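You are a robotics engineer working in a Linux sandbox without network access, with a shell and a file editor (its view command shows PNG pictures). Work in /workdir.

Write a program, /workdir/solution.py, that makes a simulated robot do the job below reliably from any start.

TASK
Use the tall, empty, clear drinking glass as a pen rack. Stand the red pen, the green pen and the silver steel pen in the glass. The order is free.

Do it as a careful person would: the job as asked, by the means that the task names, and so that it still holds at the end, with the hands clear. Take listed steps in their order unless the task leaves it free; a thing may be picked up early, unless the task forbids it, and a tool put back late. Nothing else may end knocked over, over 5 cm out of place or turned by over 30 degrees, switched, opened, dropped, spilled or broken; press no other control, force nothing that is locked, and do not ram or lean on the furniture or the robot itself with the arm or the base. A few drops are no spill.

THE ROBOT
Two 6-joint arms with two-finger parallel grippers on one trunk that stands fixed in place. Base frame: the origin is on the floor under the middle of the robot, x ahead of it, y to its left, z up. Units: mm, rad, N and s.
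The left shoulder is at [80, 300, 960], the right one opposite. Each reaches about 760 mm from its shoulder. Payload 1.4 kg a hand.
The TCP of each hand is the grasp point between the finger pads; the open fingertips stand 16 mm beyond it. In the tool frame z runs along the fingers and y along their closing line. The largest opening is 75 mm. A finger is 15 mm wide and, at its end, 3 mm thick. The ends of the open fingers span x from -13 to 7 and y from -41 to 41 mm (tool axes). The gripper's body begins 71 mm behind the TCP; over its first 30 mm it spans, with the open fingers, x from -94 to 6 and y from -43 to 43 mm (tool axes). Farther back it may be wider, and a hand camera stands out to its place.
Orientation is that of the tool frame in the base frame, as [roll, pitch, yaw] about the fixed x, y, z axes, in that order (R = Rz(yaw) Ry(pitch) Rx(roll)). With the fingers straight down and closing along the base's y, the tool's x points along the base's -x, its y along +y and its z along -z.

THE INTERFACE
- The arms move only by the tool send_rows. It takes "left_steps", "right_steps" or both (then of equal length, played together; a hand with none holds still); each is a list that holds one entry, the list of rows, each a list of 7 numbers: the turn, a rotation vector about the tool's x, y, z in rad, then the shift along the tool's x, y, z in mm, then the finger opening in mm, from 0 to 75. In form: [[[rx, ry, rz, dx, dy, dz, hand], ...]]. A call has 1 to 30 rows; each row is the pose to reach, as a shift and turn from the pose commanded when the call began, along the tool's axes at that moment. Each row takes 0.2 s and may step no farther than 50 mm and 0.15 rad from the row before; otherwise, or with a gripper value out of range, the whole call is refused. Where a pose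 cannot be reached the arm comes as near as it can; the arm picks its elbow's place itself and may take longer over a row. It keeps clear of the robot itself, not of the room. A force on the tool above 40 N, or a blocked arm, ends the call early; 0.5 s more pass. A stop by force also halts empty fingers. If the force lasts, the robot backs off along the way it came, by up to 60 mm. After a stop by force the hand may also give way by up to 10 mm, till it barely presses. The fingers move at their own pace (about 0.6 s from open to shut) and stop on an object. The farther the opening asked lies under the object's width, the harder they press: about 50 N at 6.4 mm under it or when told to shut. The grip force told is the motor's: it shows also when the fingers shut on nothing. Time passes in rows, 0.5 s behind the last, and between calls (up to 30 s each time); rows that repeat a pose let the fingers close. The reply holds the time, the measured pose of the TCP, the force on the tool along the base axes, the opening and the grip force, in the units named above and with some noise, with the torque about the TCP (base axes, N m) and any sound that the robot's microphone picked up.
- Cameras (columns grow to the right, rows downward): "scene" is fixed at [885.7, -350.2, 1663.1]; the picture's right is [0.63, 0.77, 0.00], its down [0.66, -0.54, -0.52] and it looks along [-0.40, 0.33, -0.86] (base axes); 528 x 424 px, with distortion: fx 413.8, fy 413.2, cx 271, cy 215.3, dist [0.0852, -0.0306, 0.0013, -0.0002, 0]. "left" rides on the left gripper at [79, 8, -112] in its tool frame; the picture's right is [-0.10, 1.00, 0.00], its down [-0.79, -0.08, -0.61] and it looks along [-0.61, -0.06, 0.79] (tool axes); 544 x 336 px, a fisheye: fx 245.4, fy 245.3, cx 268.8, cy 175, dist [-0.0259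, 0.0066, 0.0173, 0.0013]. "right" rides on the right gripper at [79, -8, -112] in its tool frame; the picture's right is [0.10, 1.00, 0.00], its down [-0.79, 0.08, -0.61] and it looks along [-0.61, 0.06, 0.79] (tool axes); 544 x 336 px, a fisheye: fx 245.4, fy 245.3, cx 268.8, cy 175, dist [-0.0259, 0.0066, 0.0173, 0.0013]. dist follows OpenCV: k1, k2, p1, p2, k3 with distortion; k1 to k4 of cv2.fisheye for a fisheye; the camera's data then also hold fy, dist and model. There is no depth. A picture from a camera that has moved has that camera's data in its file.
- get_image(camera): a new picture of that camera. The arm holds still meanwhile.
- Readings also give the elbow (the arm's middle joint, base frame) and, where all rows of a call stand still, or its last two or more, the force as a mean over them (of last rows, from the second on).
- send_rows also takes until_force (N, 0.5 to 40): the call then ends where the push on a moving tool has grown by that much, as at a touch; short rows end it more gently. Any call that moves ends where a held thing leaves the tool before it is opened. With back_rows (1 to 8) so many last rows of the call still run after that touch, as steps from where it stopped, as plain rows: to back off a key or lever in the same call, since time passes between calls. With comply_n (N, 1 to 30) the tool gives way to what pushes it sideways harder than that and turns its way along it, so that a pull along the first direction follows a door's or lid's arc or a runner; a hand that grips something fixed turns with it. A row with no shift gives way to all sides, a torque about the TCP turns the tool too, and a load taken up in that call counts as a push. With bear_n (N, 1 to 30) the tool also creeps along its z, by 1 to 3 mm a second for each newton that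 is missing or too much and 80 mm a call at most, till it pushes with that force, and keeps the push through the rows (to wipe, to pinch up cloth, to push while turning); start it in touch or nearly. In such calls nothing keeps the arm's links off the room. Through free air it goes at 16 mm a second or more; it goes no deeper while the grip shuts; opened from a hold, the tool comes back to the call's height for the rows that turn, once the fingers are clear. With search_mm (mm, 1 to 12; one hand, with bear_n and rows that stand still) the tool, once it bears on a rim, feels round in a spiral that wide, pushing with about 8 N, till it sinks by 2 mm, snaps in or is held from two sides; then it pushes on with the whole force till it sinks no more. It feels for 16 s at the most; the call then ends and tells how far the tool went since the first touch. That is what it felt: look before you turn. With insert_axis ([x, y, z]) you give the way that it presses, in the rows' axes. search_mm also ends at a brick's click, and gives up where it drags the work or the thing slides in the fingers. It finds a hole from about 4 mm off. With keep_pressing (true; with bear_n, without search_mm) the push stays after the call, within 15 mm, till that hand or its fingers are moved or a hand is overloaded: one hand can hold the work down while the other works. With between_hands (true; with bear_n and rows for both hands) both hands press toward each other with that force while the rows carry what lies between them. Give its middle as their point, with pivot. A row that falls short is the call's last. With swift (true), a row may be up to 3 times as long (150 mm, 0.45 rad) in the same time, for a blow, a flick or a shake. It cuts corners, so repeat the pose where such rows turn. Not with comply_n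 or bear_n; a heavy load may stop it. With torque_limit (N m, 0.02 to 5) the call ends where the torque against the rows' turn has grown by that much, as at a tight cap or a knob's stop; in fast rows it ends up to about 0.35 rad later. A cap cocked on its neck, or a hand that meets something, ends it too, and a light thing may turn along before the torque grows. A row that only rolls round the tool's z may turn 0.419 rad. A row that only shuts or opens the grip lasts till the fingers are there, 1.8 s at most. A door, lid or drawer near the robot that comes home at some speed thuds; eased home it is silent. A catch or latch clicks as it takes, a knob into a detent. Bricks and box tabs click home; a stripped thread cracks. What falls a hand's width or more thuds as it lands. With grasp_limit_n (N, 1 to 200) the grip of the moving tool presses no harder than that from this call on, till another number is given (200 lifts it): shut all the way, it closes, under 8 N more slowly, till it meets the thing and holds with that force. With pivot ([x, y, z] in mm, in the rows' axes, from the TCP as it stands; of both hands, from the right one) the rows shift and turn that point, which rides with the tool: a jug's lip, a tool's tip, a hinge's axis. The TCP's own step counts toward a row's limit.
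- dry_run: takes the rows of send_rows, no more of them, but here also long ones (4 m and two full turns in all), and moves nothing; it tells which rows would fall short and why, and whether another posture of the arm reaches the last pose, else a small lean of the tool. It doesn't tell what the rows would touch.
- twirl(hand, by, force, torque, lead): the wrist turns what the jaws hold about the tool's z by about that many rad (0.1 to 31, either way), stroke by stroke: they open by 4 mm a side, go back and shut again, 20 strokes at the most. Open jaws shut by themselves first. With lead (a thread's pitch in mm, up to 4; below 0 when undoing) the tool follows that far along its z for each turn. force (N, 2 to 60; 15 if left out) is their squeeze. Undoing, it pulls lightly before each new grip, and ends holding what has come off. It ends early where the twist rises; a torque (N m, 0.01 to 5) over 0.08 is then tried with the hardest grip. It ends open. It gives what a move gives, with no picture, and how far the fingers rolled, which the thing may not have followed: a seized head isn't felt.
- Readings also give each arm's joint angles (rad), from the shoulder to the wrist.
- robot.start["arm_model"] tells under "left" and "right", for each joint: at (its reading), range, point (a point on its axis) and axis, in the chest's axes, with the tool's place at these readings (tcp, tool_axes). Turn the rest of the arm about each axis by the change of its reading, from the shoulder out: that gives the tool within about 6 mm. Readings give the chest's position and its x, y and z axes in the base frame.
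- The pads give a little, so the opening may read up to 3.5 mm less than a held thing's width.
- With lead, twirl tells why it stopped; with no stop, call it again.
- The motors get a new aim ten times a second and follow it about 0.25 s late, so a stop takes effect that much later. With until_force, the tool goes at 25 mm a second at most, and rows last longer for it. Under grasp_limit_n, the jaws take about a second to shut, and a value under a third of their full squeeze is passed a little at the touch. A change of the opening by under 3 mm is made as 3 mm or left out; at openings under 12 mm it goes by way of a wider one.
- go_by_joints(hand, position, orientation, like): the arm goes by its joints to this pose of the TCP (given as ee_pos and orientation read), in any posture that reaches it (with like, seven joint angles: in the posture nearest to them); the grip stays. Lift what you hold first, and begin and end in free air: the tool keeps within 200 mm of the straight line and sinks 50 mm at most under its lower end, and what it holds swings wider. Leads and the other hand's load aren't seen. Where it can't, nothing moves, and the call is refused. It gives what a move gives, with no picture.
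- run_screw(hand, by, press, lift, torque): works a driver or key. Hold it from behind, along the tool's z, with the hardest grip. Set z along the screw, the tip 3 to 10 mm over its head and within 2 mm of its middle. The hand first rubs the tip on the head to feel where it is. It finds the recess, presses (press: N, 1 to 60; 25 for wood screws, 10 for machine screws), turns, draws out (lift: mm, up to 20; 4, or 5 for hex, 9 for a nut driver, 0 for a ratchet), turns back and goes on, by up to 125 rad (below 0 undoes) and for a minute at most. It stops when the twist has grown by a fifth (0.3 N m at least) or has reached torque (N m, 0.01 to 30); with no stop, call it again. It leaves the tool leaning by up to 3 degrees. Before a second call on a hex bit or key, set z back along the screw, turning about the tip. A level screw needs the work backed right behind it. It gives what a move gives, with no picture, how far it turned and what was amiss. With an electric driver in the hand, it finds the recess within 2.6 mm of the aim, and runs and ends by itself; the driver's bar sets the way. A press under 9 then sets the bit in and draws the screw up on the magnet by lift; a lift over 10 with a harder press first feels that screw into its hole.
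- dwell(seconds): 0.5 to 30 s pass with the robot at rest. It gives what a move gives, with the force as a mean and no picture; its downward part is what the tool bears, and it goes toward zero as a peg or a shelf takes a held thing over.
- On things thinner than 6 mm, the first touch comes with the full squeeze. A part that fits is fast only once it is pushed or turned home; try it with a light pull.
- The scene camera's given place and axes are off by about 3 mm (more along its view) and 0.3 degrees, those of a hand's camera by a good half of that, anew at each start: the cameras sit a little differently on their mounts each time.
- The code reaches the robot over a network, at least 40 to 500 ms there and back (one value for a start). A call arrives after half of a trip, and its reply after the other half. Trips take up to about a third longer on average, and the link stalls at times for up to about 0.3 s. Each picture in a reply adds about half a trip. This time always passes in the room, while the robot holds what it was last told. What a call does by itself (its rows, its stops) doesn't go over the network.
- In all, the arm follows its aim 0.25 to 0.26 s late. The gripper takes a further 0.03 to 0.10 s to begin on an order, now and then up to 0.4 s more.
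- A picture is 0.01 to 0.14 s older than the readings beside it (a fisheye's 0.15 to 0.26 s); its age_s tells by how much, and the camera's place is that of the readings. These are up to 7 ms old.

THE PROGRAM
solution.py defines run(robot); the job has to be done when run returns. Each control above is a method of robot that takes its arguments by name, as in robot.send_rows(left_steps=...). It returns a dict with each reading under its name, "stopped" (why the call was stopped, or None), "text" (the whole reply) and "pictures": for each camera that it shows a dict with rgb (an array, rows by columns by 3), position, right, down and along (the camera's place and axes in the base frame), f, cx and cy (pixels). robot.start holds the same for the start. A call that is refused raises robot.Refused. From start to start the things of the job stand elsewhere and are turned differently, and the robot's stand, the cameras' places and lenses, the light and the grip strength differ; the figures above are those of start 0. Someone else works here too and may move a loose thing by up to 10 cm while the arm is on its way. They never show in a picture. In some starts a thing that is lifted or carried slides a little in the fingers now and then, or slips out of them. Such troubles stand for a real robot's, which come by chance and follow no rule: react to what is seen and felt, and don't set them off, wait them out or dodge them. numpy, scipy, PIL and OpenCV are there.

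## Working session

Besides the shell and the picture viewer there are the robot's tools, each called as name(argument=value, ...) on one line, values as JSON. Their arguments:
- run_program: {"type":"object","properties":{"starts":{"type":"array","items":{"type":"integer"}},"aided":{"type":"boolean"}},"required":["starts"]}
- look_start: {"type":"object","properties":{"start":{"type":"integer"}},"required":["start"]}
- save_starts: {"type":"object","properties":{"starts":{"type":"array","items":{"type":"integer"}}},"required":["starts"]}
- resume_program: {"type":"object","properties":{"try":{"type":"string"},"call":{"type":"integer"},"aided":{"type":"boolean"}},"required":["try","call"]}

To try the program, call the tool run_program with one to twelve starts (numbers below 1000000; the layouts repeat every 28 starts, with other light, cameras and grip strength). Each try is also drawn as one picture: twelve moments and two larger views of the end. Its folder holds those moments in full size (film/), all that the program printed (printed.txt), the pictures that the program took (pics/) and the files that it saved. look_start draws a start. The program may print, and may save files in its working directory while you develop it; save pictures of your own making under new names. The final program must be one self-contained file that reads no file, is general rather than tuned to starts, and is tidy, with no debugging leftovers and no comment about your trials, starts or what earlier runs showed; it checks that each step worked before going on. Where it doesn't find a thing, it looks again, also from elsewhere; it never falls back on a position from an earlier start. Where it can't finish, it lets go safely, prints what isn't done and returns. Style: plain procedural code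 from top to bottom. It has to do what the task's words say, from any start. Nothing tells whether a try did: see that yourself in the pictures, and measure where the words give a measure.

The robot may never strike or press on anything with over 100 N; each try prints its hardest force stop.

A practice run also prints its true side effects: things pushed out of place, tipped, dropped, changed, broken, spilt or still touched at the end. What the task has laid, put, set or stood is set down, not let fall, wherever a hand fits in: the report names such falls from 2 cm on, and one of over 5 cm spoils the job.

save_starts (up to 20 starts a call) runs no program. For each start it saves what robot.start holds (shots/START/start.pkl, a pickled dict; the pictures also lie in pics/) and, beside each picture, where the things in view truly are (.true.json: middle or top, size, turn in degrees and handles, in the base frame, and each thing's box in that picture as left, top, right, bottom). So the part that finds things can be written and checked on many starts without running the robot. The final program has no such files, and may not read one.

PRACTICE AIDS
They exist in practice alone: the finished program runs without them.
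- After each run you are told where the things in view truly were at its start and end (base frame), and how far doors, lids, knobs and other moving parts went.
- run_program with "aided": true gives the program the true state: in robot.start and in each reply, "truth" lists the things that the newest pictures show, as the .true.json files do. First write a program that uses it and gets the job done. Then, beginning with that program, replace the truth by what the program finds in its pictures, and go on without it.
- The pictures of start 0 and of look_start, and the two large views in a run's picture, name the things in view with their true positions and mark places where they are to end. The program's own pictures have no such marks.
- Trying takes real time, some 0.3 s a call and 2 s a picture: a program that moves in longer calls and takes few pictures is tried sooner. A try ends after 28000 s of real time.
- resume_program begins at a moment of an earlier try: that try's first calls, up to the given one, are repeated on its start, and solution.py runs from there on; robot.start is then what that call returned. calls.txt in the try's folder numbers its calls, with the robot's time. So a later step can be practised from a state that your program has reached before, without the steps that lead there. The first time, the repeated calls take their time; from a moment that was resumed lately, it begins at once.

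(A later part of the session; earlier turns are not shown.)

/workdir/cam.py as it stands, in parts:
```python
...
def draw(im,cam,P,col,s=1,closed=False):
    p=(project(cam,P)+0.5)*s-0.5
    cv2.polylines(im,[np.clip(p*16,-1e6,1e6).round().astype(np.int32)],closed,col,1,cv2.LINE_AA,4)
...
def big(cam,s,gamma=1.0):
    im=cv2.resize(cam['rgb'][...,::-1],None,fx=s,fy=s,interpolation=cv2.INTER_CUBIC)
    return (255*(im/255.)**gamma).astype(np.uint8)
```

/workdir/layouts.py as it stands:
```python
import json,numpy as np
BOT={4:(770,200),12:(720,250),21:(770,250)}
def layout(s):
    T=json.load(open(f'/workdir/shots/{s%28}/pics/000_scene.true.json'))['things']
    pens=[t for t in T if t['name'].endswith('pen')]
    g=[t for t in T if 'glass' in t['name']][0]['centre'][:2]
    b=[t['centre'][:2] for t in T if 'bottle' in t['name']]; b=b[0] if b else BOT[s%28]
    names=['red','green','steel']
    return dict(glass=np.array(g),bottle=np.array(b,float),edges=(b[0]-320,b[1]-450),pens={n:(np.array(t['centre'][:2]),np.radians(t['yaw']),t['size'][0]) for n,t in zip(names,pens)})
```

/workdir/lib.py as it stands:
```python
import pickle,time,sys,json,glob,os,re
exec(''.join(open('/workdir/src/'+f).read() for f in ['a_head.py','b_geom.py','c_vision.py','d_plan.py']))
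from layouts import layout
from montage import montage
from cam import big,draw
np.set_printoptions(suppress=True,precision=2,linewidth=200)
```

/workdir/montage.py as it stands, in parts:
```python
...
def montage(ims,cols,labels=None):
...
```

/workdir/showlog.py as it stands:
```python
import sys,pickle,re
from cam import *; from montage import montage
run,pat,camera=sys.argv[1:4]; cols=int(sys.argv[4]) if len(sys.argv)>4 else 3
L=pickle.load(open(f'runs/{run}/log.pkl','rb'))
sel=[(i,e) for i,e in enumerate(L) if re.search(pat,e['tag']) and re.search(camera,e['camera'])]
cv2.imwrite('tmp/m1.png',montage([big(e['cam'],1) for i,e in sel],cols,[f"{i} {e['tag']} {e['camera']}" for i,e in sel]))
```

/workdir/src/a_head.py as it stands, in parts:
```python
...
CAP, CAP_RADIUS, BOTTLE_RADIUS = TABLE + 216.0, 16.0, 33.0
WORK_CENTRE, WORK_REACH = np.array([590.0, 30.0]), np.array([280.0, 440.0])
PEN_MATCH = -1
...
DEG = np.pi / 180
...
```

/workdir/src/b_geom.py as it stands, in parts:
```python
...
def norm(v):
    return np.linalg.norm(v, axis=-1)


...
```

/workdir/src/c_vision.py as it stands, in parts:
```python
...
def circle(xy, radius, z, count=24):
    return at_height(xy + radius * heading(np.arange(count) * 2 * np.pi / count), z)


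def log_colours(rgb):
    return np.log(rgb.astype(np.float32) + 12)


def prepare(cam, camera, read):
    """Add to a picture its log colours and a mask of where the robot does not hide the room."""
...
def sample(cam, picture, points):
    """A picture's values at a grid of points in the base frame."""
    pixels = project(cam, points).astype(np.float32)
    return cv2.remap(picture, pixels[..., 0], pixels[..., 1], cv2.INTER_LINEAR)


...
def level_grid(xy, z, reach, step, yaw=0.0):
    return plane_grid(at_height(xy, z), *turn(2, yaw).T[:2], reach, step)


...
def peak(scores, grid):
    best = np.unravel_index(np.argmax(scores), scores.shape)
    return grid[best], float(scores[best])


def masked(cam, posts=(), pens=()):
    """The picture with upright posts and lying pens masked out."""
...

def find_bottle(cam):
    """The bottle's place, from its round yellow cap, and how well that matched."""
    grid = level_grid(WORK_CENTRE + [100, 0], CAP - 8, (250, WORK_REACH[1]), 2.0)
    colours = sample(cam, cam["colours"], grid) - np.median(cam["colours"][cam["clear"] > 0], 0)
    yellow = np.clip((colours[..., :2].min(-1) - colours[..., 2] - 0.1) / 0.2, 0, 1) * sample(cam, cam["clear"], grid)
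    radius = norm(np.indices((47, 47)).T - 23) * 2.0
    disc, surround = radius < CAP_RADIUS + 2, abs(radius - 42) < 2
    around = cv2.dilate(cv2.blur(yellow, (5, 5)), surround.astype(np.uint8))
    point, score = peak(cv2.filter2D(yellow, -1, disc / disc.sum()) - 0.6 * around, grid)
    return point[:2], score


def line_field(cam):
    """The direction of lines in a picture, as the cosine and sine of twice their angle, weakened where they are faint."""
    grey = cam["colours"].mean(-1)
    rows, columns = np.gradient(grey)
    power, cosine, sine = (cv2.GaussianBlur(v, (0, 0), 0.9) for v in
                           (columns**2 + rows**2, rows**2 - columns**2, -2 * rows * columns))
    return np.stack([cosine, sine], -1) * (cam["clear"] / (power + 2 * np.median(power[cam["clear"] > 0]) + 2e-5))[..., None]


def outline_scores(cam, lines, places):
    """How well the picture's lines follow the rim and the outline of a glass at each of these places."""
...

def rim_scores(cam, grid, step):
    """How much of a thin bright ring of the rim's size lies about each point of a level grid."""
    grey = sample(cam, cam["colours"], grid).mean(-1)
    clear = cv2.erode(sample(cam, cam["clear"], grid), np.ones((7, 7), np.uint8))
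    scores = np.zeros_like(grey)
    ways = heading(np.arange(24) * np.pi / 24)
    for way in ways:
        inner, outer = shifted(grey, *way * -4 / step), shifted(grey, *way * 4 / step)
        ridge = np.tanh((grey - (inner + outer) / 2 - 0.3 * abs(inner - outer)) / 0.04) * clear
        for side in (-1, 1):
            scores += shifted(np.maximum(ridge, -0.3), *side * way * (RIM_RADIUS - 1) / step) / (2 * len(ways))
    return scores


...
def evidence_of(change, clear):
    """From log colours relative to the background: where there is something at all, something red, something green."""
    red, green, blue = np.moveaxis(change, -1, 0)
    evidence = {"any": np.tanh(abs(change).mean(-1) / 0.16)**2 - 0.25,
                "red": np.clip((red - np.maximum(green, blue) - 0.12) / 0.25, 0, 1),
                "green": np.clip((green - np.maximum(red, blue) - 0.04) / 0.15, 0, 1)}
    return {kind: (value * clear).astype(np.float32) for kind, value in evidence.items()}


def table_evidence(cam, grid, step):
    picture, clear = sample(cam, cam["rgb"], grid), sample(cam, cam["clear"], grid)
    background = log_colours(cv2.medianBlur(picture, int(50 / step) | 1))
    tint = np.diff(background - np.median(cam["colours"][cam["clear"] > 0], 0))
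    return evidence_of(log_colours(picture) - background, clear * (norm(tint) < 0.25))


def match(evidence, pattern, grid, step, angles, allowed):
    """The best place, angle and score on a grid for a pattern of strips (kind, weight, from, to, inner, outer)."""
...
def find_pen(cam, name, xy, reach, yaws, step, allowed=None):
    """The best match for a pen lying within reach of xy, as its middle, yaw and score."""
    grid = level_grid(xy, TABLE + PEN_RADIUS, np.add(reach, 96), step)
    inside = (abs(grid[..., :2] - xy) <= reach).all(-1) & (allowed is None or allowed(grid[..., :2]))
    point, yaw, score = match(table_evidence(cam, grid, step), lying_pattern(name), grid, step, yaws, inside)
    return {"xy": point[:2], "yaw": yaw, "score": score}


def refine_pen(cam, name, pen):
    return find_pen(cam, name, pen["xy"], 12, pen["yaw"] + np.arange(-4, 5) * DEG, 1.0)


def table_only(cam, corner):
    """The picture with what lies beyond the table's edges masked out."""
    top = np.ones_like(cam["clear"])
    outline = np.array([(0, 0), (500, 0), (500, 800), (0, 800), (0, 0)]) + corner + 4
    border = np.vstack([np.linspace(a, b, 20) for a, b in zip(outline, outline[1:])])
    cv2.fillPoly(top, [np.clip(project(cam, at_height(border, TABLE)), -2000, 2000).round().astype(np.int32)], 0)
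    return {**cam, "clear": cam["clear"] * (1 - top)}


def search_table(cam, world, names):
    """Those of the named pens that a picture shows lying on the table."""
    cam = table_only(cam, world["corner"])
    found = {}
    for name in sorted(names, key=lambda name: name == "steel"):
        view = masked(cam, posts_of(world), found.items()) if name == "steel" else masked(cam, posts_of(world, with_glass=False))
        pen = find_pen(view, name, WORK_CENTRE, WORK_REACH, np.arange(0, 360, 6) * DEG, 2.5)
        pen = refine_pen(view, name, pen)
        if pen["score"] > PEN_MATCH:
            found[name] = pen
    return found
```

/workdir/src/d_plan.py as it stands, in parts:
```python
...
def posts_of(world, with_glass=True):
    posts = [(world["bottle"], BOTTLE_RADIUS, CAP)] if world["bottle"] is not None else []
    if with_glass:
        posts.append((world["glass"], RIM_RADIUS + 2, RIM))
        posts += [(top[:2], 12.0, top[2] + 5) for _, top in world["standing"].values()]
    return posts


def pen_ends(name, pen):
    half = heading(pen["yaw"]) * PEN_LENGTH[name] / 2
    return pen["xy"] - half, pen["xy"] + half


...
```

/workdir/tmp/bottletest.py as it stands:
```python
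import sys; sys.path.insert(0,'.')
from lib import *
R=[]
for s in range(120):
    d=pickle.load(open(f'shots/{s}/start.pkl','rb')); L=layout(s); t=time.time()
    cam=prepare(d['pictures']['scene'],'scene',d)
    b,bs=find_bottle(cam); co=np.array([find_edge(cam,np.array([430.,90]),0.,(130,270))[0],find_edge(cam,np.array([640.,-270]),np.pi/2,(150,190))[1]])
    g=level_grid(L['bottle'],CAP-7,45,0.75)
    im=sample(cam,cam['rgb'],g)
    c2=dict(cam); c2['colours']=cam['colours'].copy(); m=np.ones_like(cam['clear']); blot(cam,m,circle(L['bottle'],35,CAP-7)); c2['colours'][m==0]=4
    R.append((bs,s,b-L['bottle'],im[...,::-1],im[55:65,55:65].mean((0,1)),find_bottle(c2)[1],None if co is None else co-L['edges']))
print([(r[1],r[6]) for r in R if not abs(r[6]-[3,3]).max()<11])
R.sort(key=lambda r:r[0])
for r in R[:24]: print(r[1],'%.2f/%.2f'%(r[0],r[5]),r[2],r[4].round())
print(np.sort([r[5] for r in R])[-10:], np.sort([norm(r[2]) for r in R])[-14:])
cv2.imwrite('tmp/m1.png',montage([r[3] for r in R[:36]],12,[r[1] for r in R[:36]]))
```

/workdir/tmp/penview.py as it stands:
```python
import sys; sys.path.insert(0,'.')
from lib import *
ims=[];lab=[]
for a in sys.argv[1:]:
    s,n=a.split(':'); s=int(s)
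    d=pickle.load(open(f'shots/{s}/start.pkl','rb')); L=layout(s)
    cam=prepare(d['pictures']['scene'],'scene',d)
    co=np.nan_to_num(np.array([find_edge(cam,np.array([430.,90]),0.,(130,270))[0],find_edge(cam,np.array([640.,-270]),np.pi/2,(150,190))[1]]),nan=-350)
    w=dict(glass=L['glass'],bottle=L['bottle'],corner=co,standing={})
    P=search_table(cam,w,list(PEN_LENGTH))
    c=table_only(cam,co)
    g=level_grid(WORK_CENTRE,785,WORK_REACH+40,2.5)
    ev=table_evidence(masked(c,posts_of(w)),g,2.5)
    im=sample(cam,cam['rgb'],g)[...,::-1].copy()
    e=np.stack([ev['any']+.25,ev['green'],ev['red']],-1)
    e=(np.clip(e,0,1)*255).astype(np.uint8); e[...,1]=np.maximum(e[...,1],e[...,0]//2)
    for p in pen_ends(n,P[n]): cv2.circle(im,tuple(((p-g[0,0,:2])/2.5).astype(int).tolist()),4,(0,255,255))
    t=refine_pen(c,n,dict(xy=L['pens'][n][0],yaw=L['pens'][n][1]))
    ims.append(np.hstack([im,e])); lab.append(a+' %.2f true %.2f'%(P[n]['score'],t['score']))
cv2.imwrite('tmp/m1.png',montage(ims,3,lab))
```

View /workdir/tmp/m1.png

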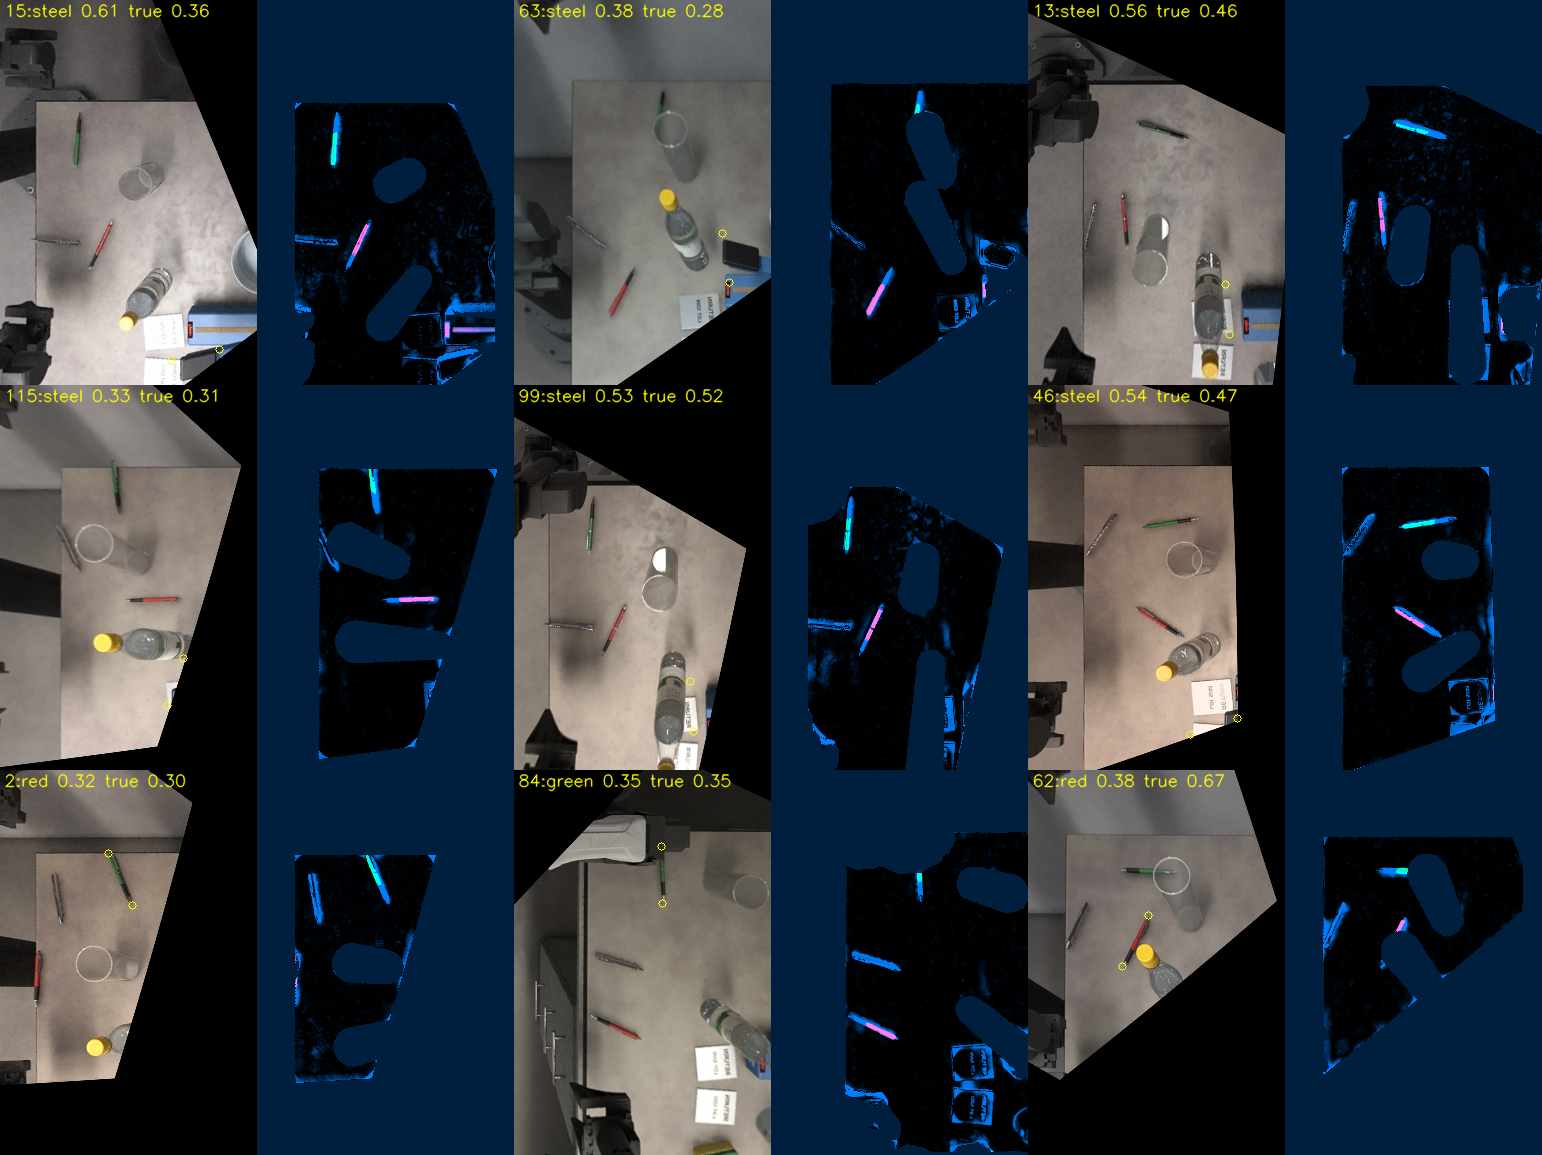

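```bash
cd /workdir && python - <<'E'
s=open('src/c_vision.py').read()
a,b=s.index('def find_bottle'),s.index('def line_field')
s=s[:a]+s[b:]
a=s.index('def rim_scores')
s=s[:a]+'''def find_bottle(cam):
    """The bottle's place, from its round yellow cap and its upright sides, and how well that matched."""
    grid = level_grid(WORK_CENTRE + [100, 0], CAP - 8, (250, WORK_REACH[1]), 2.0)
    colours = sample(cam, cam["colours"], grid) - np.median(cam["colours"][cam["clear"] > 0], 0)
    yellow = np.clip((colours[..., :2].min(-1) - colours[..., 2] - 0.1) / 0.2, 0, 1) * sample(cam, cam["clear"], grid)
    radius = norm(np.indices((35, 35)).T - 17) * 2.0
    disc, surround = radius < CAP_RADIUS + 2, abs(radius - CAP_RADIUS - 14) < 4
    cap = cv2.filter2D(yellow, -1, disc / disc.sum() - 0.6 * surround / surround.sum()).ravel()
    likely = np.argsort(-cap)[:1500]
    places = grid.reshape(-1, 3)[likely, :2]
    sides = outline_scores(cam, line_field(cam), places)[2:].mean(0)
    return peak(cap[likely] * (0.5 + 0.5 * sides), places)


'''+s[a:]
s=s.replace('''np.tanh(abs(change).mean(-1) / 0.16)**2 - 0.25''','''np.tanh(cv2.blur(abs(change).mean(-1), (3, 3)) / 0.12)**2 - 0.25''')
s=s.replace('''    picture, clear = sample(cam, cam["rgb"], grid), sample(cam, cam["clear"], grid)
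    background = log_colours(cv2.medianBlur(picture, int(50 / step) | 1))
    tint = np.diff(background - np.median(cam["colours"][cam["clear"] > 0], 0))
    return evidence_of(log_colours(picture) - background, clear * (norm(tint) < 0.25))
''','''    picture = sample(cam, cam["rgb"], grid)
    background = cv2.medianBlur(picture, int(50 / step) | 1)
    return evidence_of(log_colours(picture) - log_colours(background), sample(cam, cam["clear"], grid))
''')
a=s.index('def search_table')
s=s[:a]+'''def in_work_area(world, xy):
    """Whether places are on the near part of the table and not among the things behind the bottle."""
    return ((xy > world["corner"] - 15).all(-1) & (xy[..., 0] < world["corner"][0] + 390)
            & (xy < world["bottle"] - [45, 70]).any(-1))


def search_table(cam, world, names):
    """Those of the named pens that a picture shows lying on the table."""
    found = {}
    for name in sorted(names, key=lambda name: name == "steel"):
        view = masked(table_only(cam, world["corner"]), posts_of(world), found.items()) if name == "steel" else cam
        pen = find_pen(view, name, WORK_CENTRE, WORK_REACH, np.arange(0, 360, 6) * DEG, 2.5, lambda xy: in_work_area(world, xy))
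        pen = refine_pen(view, name, pen)
        if pen["score"] > PEN_MATCH:
            found[name] = pen
    return found
'''
s=s.replace('''    outline = np.array([(0, 0), (500, 0), (500, 800), (0, 800), (0, 0)]) + corner + 4''','''    outline = np.array([(0, 0), (500, 0), (500, 800), (0, 800), (0, 0)]) + corner + 2''')
open('src/c_vision.py','w').write(s)
E
export OMP_NUM_THREADS=1; python tmp/bottletest.py | tail -n +2;  time python tmp/pentest.py 0 120
```

```text
58 0.10/0.00 [-16.  -4.] [0. 0. 0.]
71 0.16/0.00 [-6. -8.] [0. 0. 0.]
17 0.22/0.00 [  2. -12.] [0. 0. 0.]
95 0.40/0.00 [-2. -8.] [252. 253. 181.]
26 0.42/0.07 [0. 2.] [255. 255. 214.]
86 0.44/0.00 [ 2. -8.] [253. 244. 108.]
114 0.45/0.00 [-6.  2.] [254. 254. 148.]
87 0.48/0.00 [ 0. -2.] [254. 246. 150.]
93 0.48/0.00 [2. 0.] [248. 237. 132.]
7 0.48/0.00 [2. 2.] [254. 240. 142.]
106 0.48/0.00 [ 0. -4.] [250. 245. 131.]
3 0.48/0.00 [2. 0.] [221. 204.  92.]
42 0.48/0.00 [-2. -8.] [254. 254. 126.]
118 0.48/0.00 [-2. -2.] [211. 201.  86.]
22 0.49/0.00 [2. 0.] [250. 220.  92.]
62 0.49/0.00 [0. 0.] [248. 209.  58.]
2 0.49/0.00 [-4.  2.] [254. 242. 104.]
98 0.50/0.00 [2. 0.] [255. 235. 100.]
67 0.51/0.00 [ 8. -6.] [254. 254. 202.]
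14 0.56/0.00 [-6.  0.] [217. 197.  95.]
108 0.59/0.00 [-2. -2.] [233. 206.  76.]
56 0.60/0.00 [-2.  6.] [238. 221. 134.]
55 0.61/0.28 [8. 2.] [224. 202. 118.]
74 0.62/0.00 [-2.  0.] [226. 211. 134.]
[0.58 0.59 0.59 0.62 0.63 0.63 0.65 0.67 0.69 0.72] [10.   10.   10.   10.   10.   10.2  10.2  10.77 10.77 11.31 12.17 16.49 20.   25.3 ]
78 steel [210. 410.] 26  0.58/0.45 [388. 382.] 2.6s
115 steel [12.  7.] -6  0.35/0.23 [170.  66.] 2.6s
46 steel [ 6. -6.] -7  0.56/0.44 [385. 390.] 2.6s
3 steel [6. 4.] -6  0.42/0.22 [ 22. 212.] 2.5s
102 steel [-0. -1.] -8  0.60/0.39 [370. 200.] 2.4s
91 steel [4. 4.] 7  0.58/0.32 [358. 369.] 3.2s
79 steel [ 3. -9.] -5  0.38/0.35 [ 18. 490.] 2.7s
53 steel [ 4. -0.] -3  0.71/0.59 [ 90. 632.] 2.5s
108 steel [10. -7.] 3  0.46/0.34 [ 22. 485.] 2.8s
[0.35 0.41 0.46 0.62 0.71 0.86] [0.16 0.31 0.35 0.46 0.61 0.66] [  7.38  12.83  22.14 461.1 ]
33 red [2. 8.] -3  0.58/0.28 [272. 230.] 2.7s
24 red [-0.  5.] -3  0.55/0.24 [136. 390.] 2.3s
89 red [-0.  4.] -3  0.67/0.29 [340.   2.] 2.6s
114 red [-7. -0.] -4  0.73/0.31 [60.  0.] 2.8s
117 red [-0.  2.] -3  0.70/0.29 [346.  -1.] 2.6s
72 red [  2. -10.] -2  0.72/0.30 [ 24. 566.] 2.5s
41 red [-5.  2.] -1  0.72/0.29 [78. -8.] 2.5s
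39 red [-6. -1.] -4  0.71/0.27 [80. -4.] 2.6s
5 red [-8.  8.] -3  0.69/0.25 [70.  6.] 2.8s
[0.55 0.67 0.69 0.84 0.88 0.95] [0.16 0.25 0.28 0.3  0.3  0.32] [ 5.39 10.81 11.67 14.53]
84 green [-3.  4.] 2  0.36/0.27 [ 51. 658.] 2.5s
79 green [-6. -5.] -5  0.55/0.33 [260. 414.] 2.7s
63 green [  8. -14.] 0  0.58/0.31 [278. 414.] 2.7s
62 green [0. 0.] -2  0.58/0.23 [255. 326.] 2.7s
48 green [2. 3.] -3  0.64/0.28 [ 6. 82.] 2.6s
88 green [4. 7.] -5  0.63/0.24 [181. 382.] 2.5s
104 green [ 4. -4.] -3  0.67/0.27 [ 9. 72.] 2.6s
45 green [-4. -6.] 2  0.59/0.18 [227.  -1.] 2.6s
116 green [  8. -16.] -2  0.88/0.46 [336. 384.] 2.5s
[0.36 0.58 0.64 0.85 0.89 0.96] [0.16 0.26 0.28 0.3  0.32 0.46] [ 5.   10.3  15.13 17.67]
real	5m17.991s
user	10m11.914s
sys	0m6.549s
```

```bash
cd /workdir && export OMP_NUM_THREADS=1; python tmp/penview.py 78:steel 53:steel 79:steel 46:steel 108:steel 3:steel
```

```text
(no output)
```

View /workdir/tmp/m1.png

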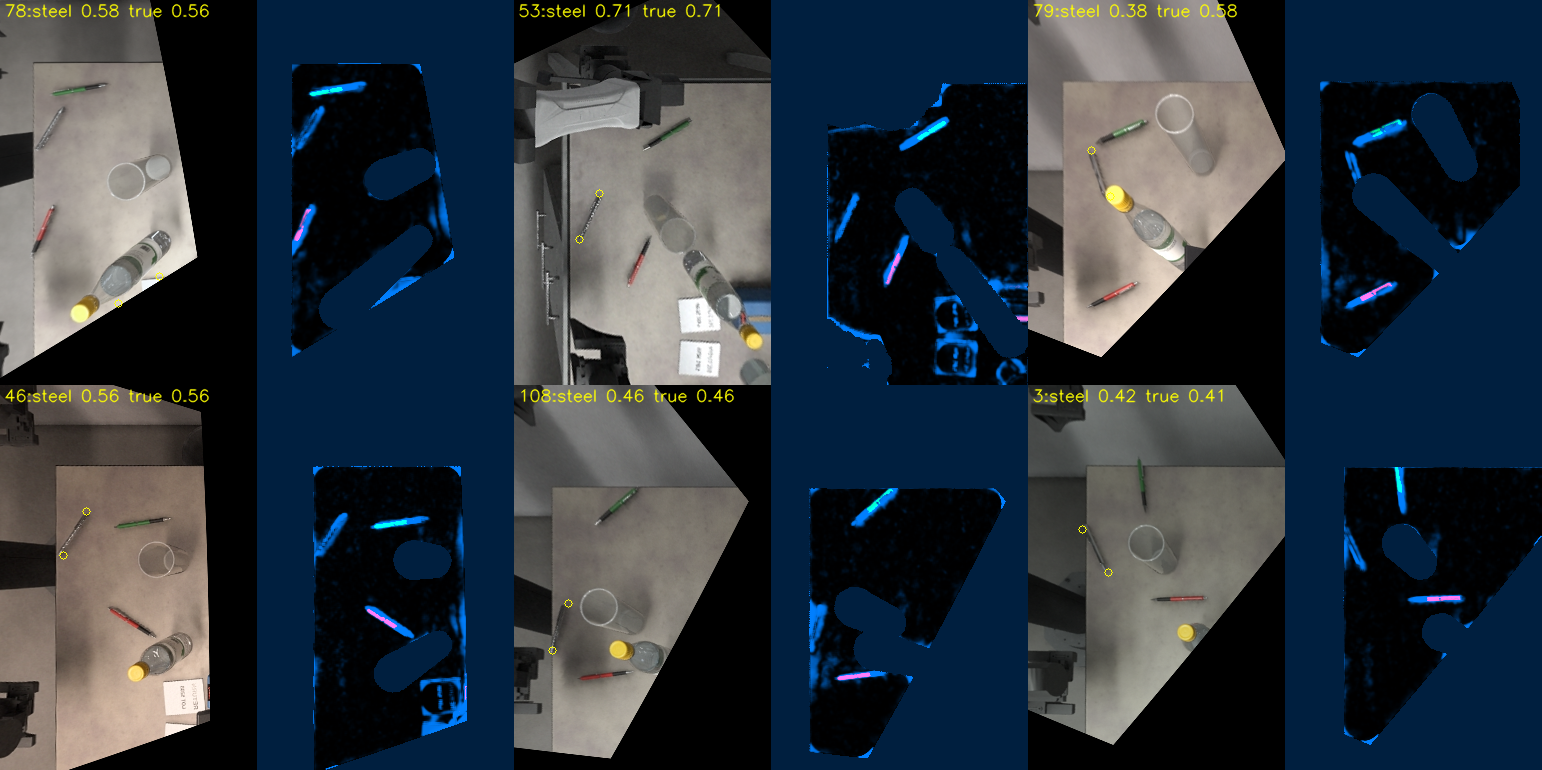

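```bash
cd /workdir && python - <<'E'
s=open('src/c_vision.py').read()
s=s.replace('''    picture = sample(cam, cam["rgb"], grid)
    background = cv2.medianBlur(picture, int(50 / step) | 1)
    return evidence_of(log_colours(picture) - log_colours(background), sample(cam, cam["clear"], grid))
''','''    """Evidence against the table's local median colour; masked places are chequered so that they cancel in it."""
    picture = sample(cam, cam["rgb"], grid)
    clear = cv2.erode(sample(cam, cam["clear"], grid), np.ones((3, 3), np.uint8))
    chequer = (255 * (np.indices(clear.shape).sum(0) % 2)).astype(np.uint8)
    background = cv2.medianBlur(np.where(clear[..., None], picture, chequer[..., None]), int(54 / step) | 1)
    return evidence_of(np.where(clear[..., None], log_colours(picture) - log_colours(background), 0), clear)
''')
open('src/c_vision.py','w').write(s)
s=open('src/d_plan.py').read()
s=s.replace('''    posts = [(world["bottle"], BOTTLE_RADIUS, CAP)] if world["bottle"] is not None else []
''','''    posts = [(world["bottle"], BOTTLE_RADIUS, CAP - 40), (world["bottle"], CAP_RADIUS + 3, CAP)]
''')
open('src/d_plan.py','w').write(s)
E
cat > tmp/closetest.py <<'E'
import sys; sys.path.insert(0,'.')
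from lib import *
LOG=pickle.load(open('runs/004_start2/log.pkl','rb')); L=layout(2)
ims=[];lab=[]
for i,e in enumerate(LOG):
    if e['camera']!='scene' and re.match('hover|low|touch',e['tag']):
        n=e['tag'].split()[1]; cam=prepare(e['cam'],e['camera'],e['read']); xy,yaw,_=L['pens'][n]
        t=time.time()
        p=find_pen(cam,n,xy,110,np.arange(0,360,6)*DEG,2.5); p=refine_pen(cam,n,p)
        print(i,e['tag'],p['xy']-xy,(p['yaw']-yaw)/DEG%360,p['score'],time.time()-t)
        im=big(cam,1); im[cam['clear']==0]=im[cam['clear']==0]//2+np.array([60,0,0],np.uint8)
        for q in pen_ends(n,p): draw(im,cam,circle(q,2,785),(0,255,255),1,True)
        ims.append(im); lab.append(e['tag'])
cv2.imwrite('tmp/m1.png',montage(ims,3,lab))
E
python tmp/closetest.py
```

```text
0 hover steel [ 4.  -3.5] 356.0 0.741662859916687 0.4063453674316406
2 low steel [ 3.  -3.5] 356.0 0.7287694215774536 0.4112205505371094
3 touch steel [ 3.5 -6.5] 176.99999999999997 0.70307856798172 0.45279812812805176
22 hover red [1.5 0.5] 359.0 0.7479451894760132 0.3394942283630371
24 low red [0.  5.5] 358.0 0.7323272228240967 0.3339550495147705
25 touch red [-1. 10.] 358.0 0.7076150178909302 0.3287355899810791
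44 hover green [ 4. -1.] 358.0 0.8457461595535278 0.3271198272705078
46 low green [ 2.5 -2.5] 358.0 0.844228982925415 0.33277010917663574
47 touch green [ 2.5 -2.5] 358.0 0.8331984877586365 0.3121371269226074
```

View /workdir/tmp/m1.png

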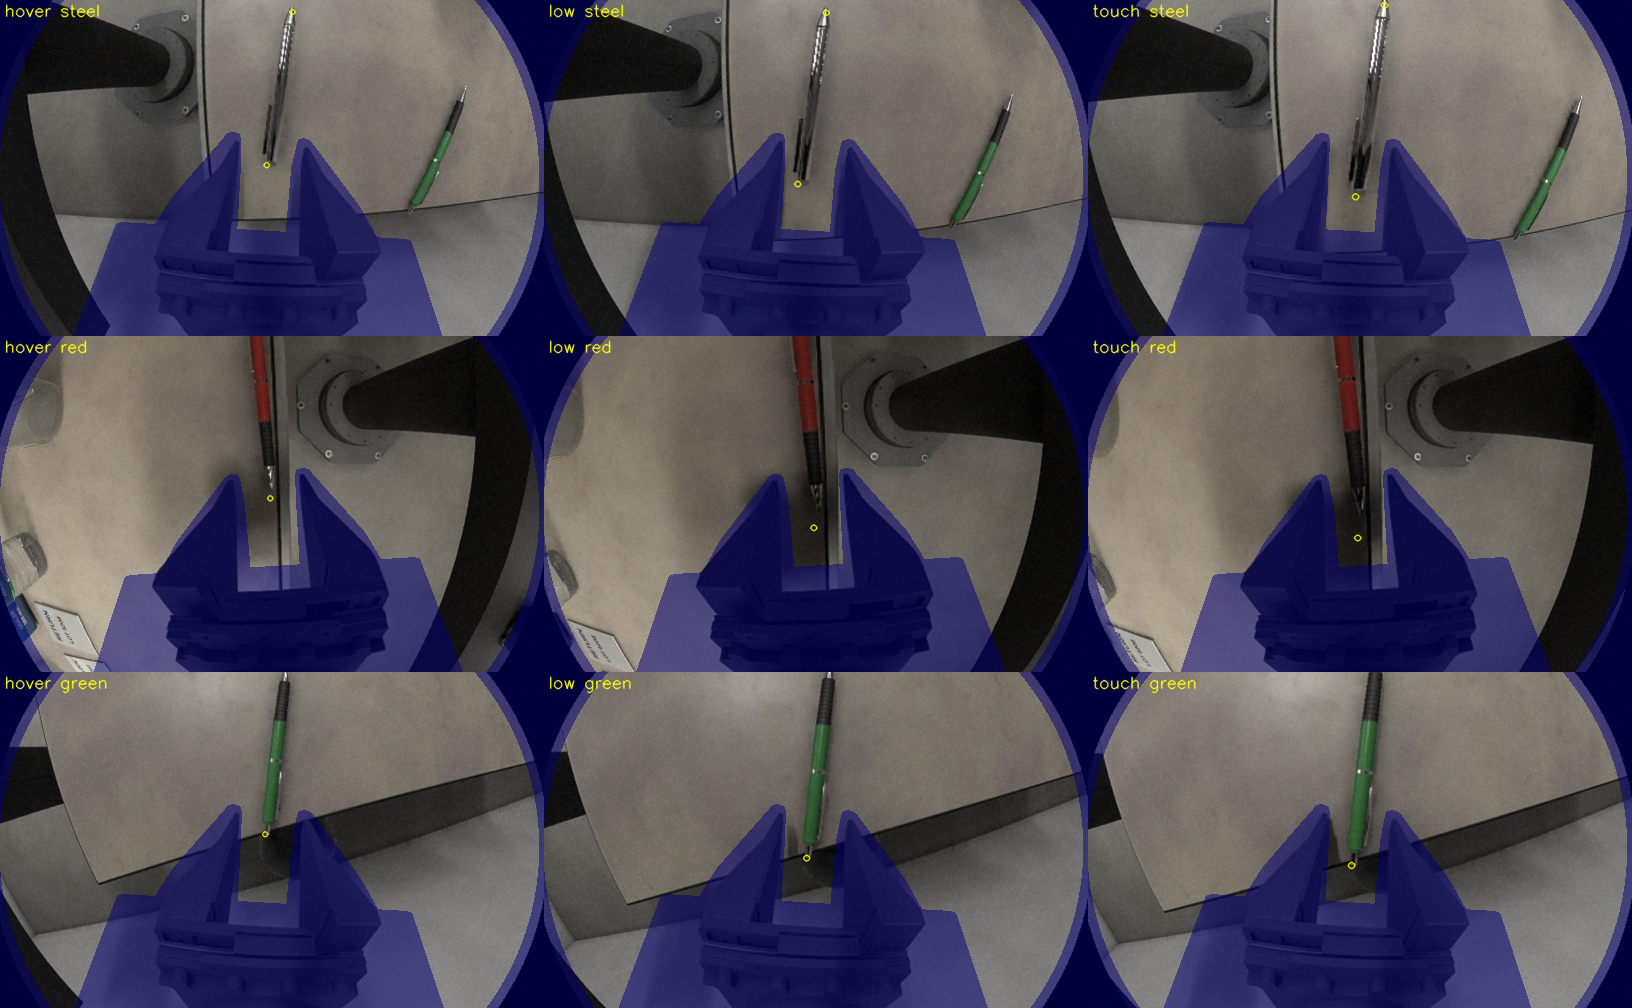

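```bash
cd /workdir && python showlog.py 004_start2 'above|back' '.' 3 && python - <<'E'
import pickle
L=pickle.load(open('/workdir/runs/004_start2/log.pkl','rb'))
print([(i,e['tag'],e['camera']) for i,e in enumerate(L) if i<24])
E
```

```text
[(0, 'hover steel', 'right'), (1, 'hover steel', 'scene'), (2, 'low steel', 'right'), (3, 'touch steel', 'right'), (4, 'shut steel', 'right'), (5, 'lifted steel', 'right'), (6, 'lifted steel', 'scene'), (7, 'above steel', 'right'), (8, 'above steel', 'left'), (9, 'above steel', 'scene'), (10, 'half steel', 'right'), (11, 'half steel', 'left'), (12, 'half steel', 'scene'), (13, 'bottom steel', 'right'), (14, 'bottom steel', 'left'), (15, 'bottom steel', 'scene'), (16, 'released steel', 'right'), (17, 'released steel', 'left'), (18, 'released steel', 'scene'), (19, 'back steel', 'right'), (20, 'back steel', 'left'), (21, 'back steel', 'scene'), (22, 'hover red', 'left'), (23, 'hover red', 'scene')]
```

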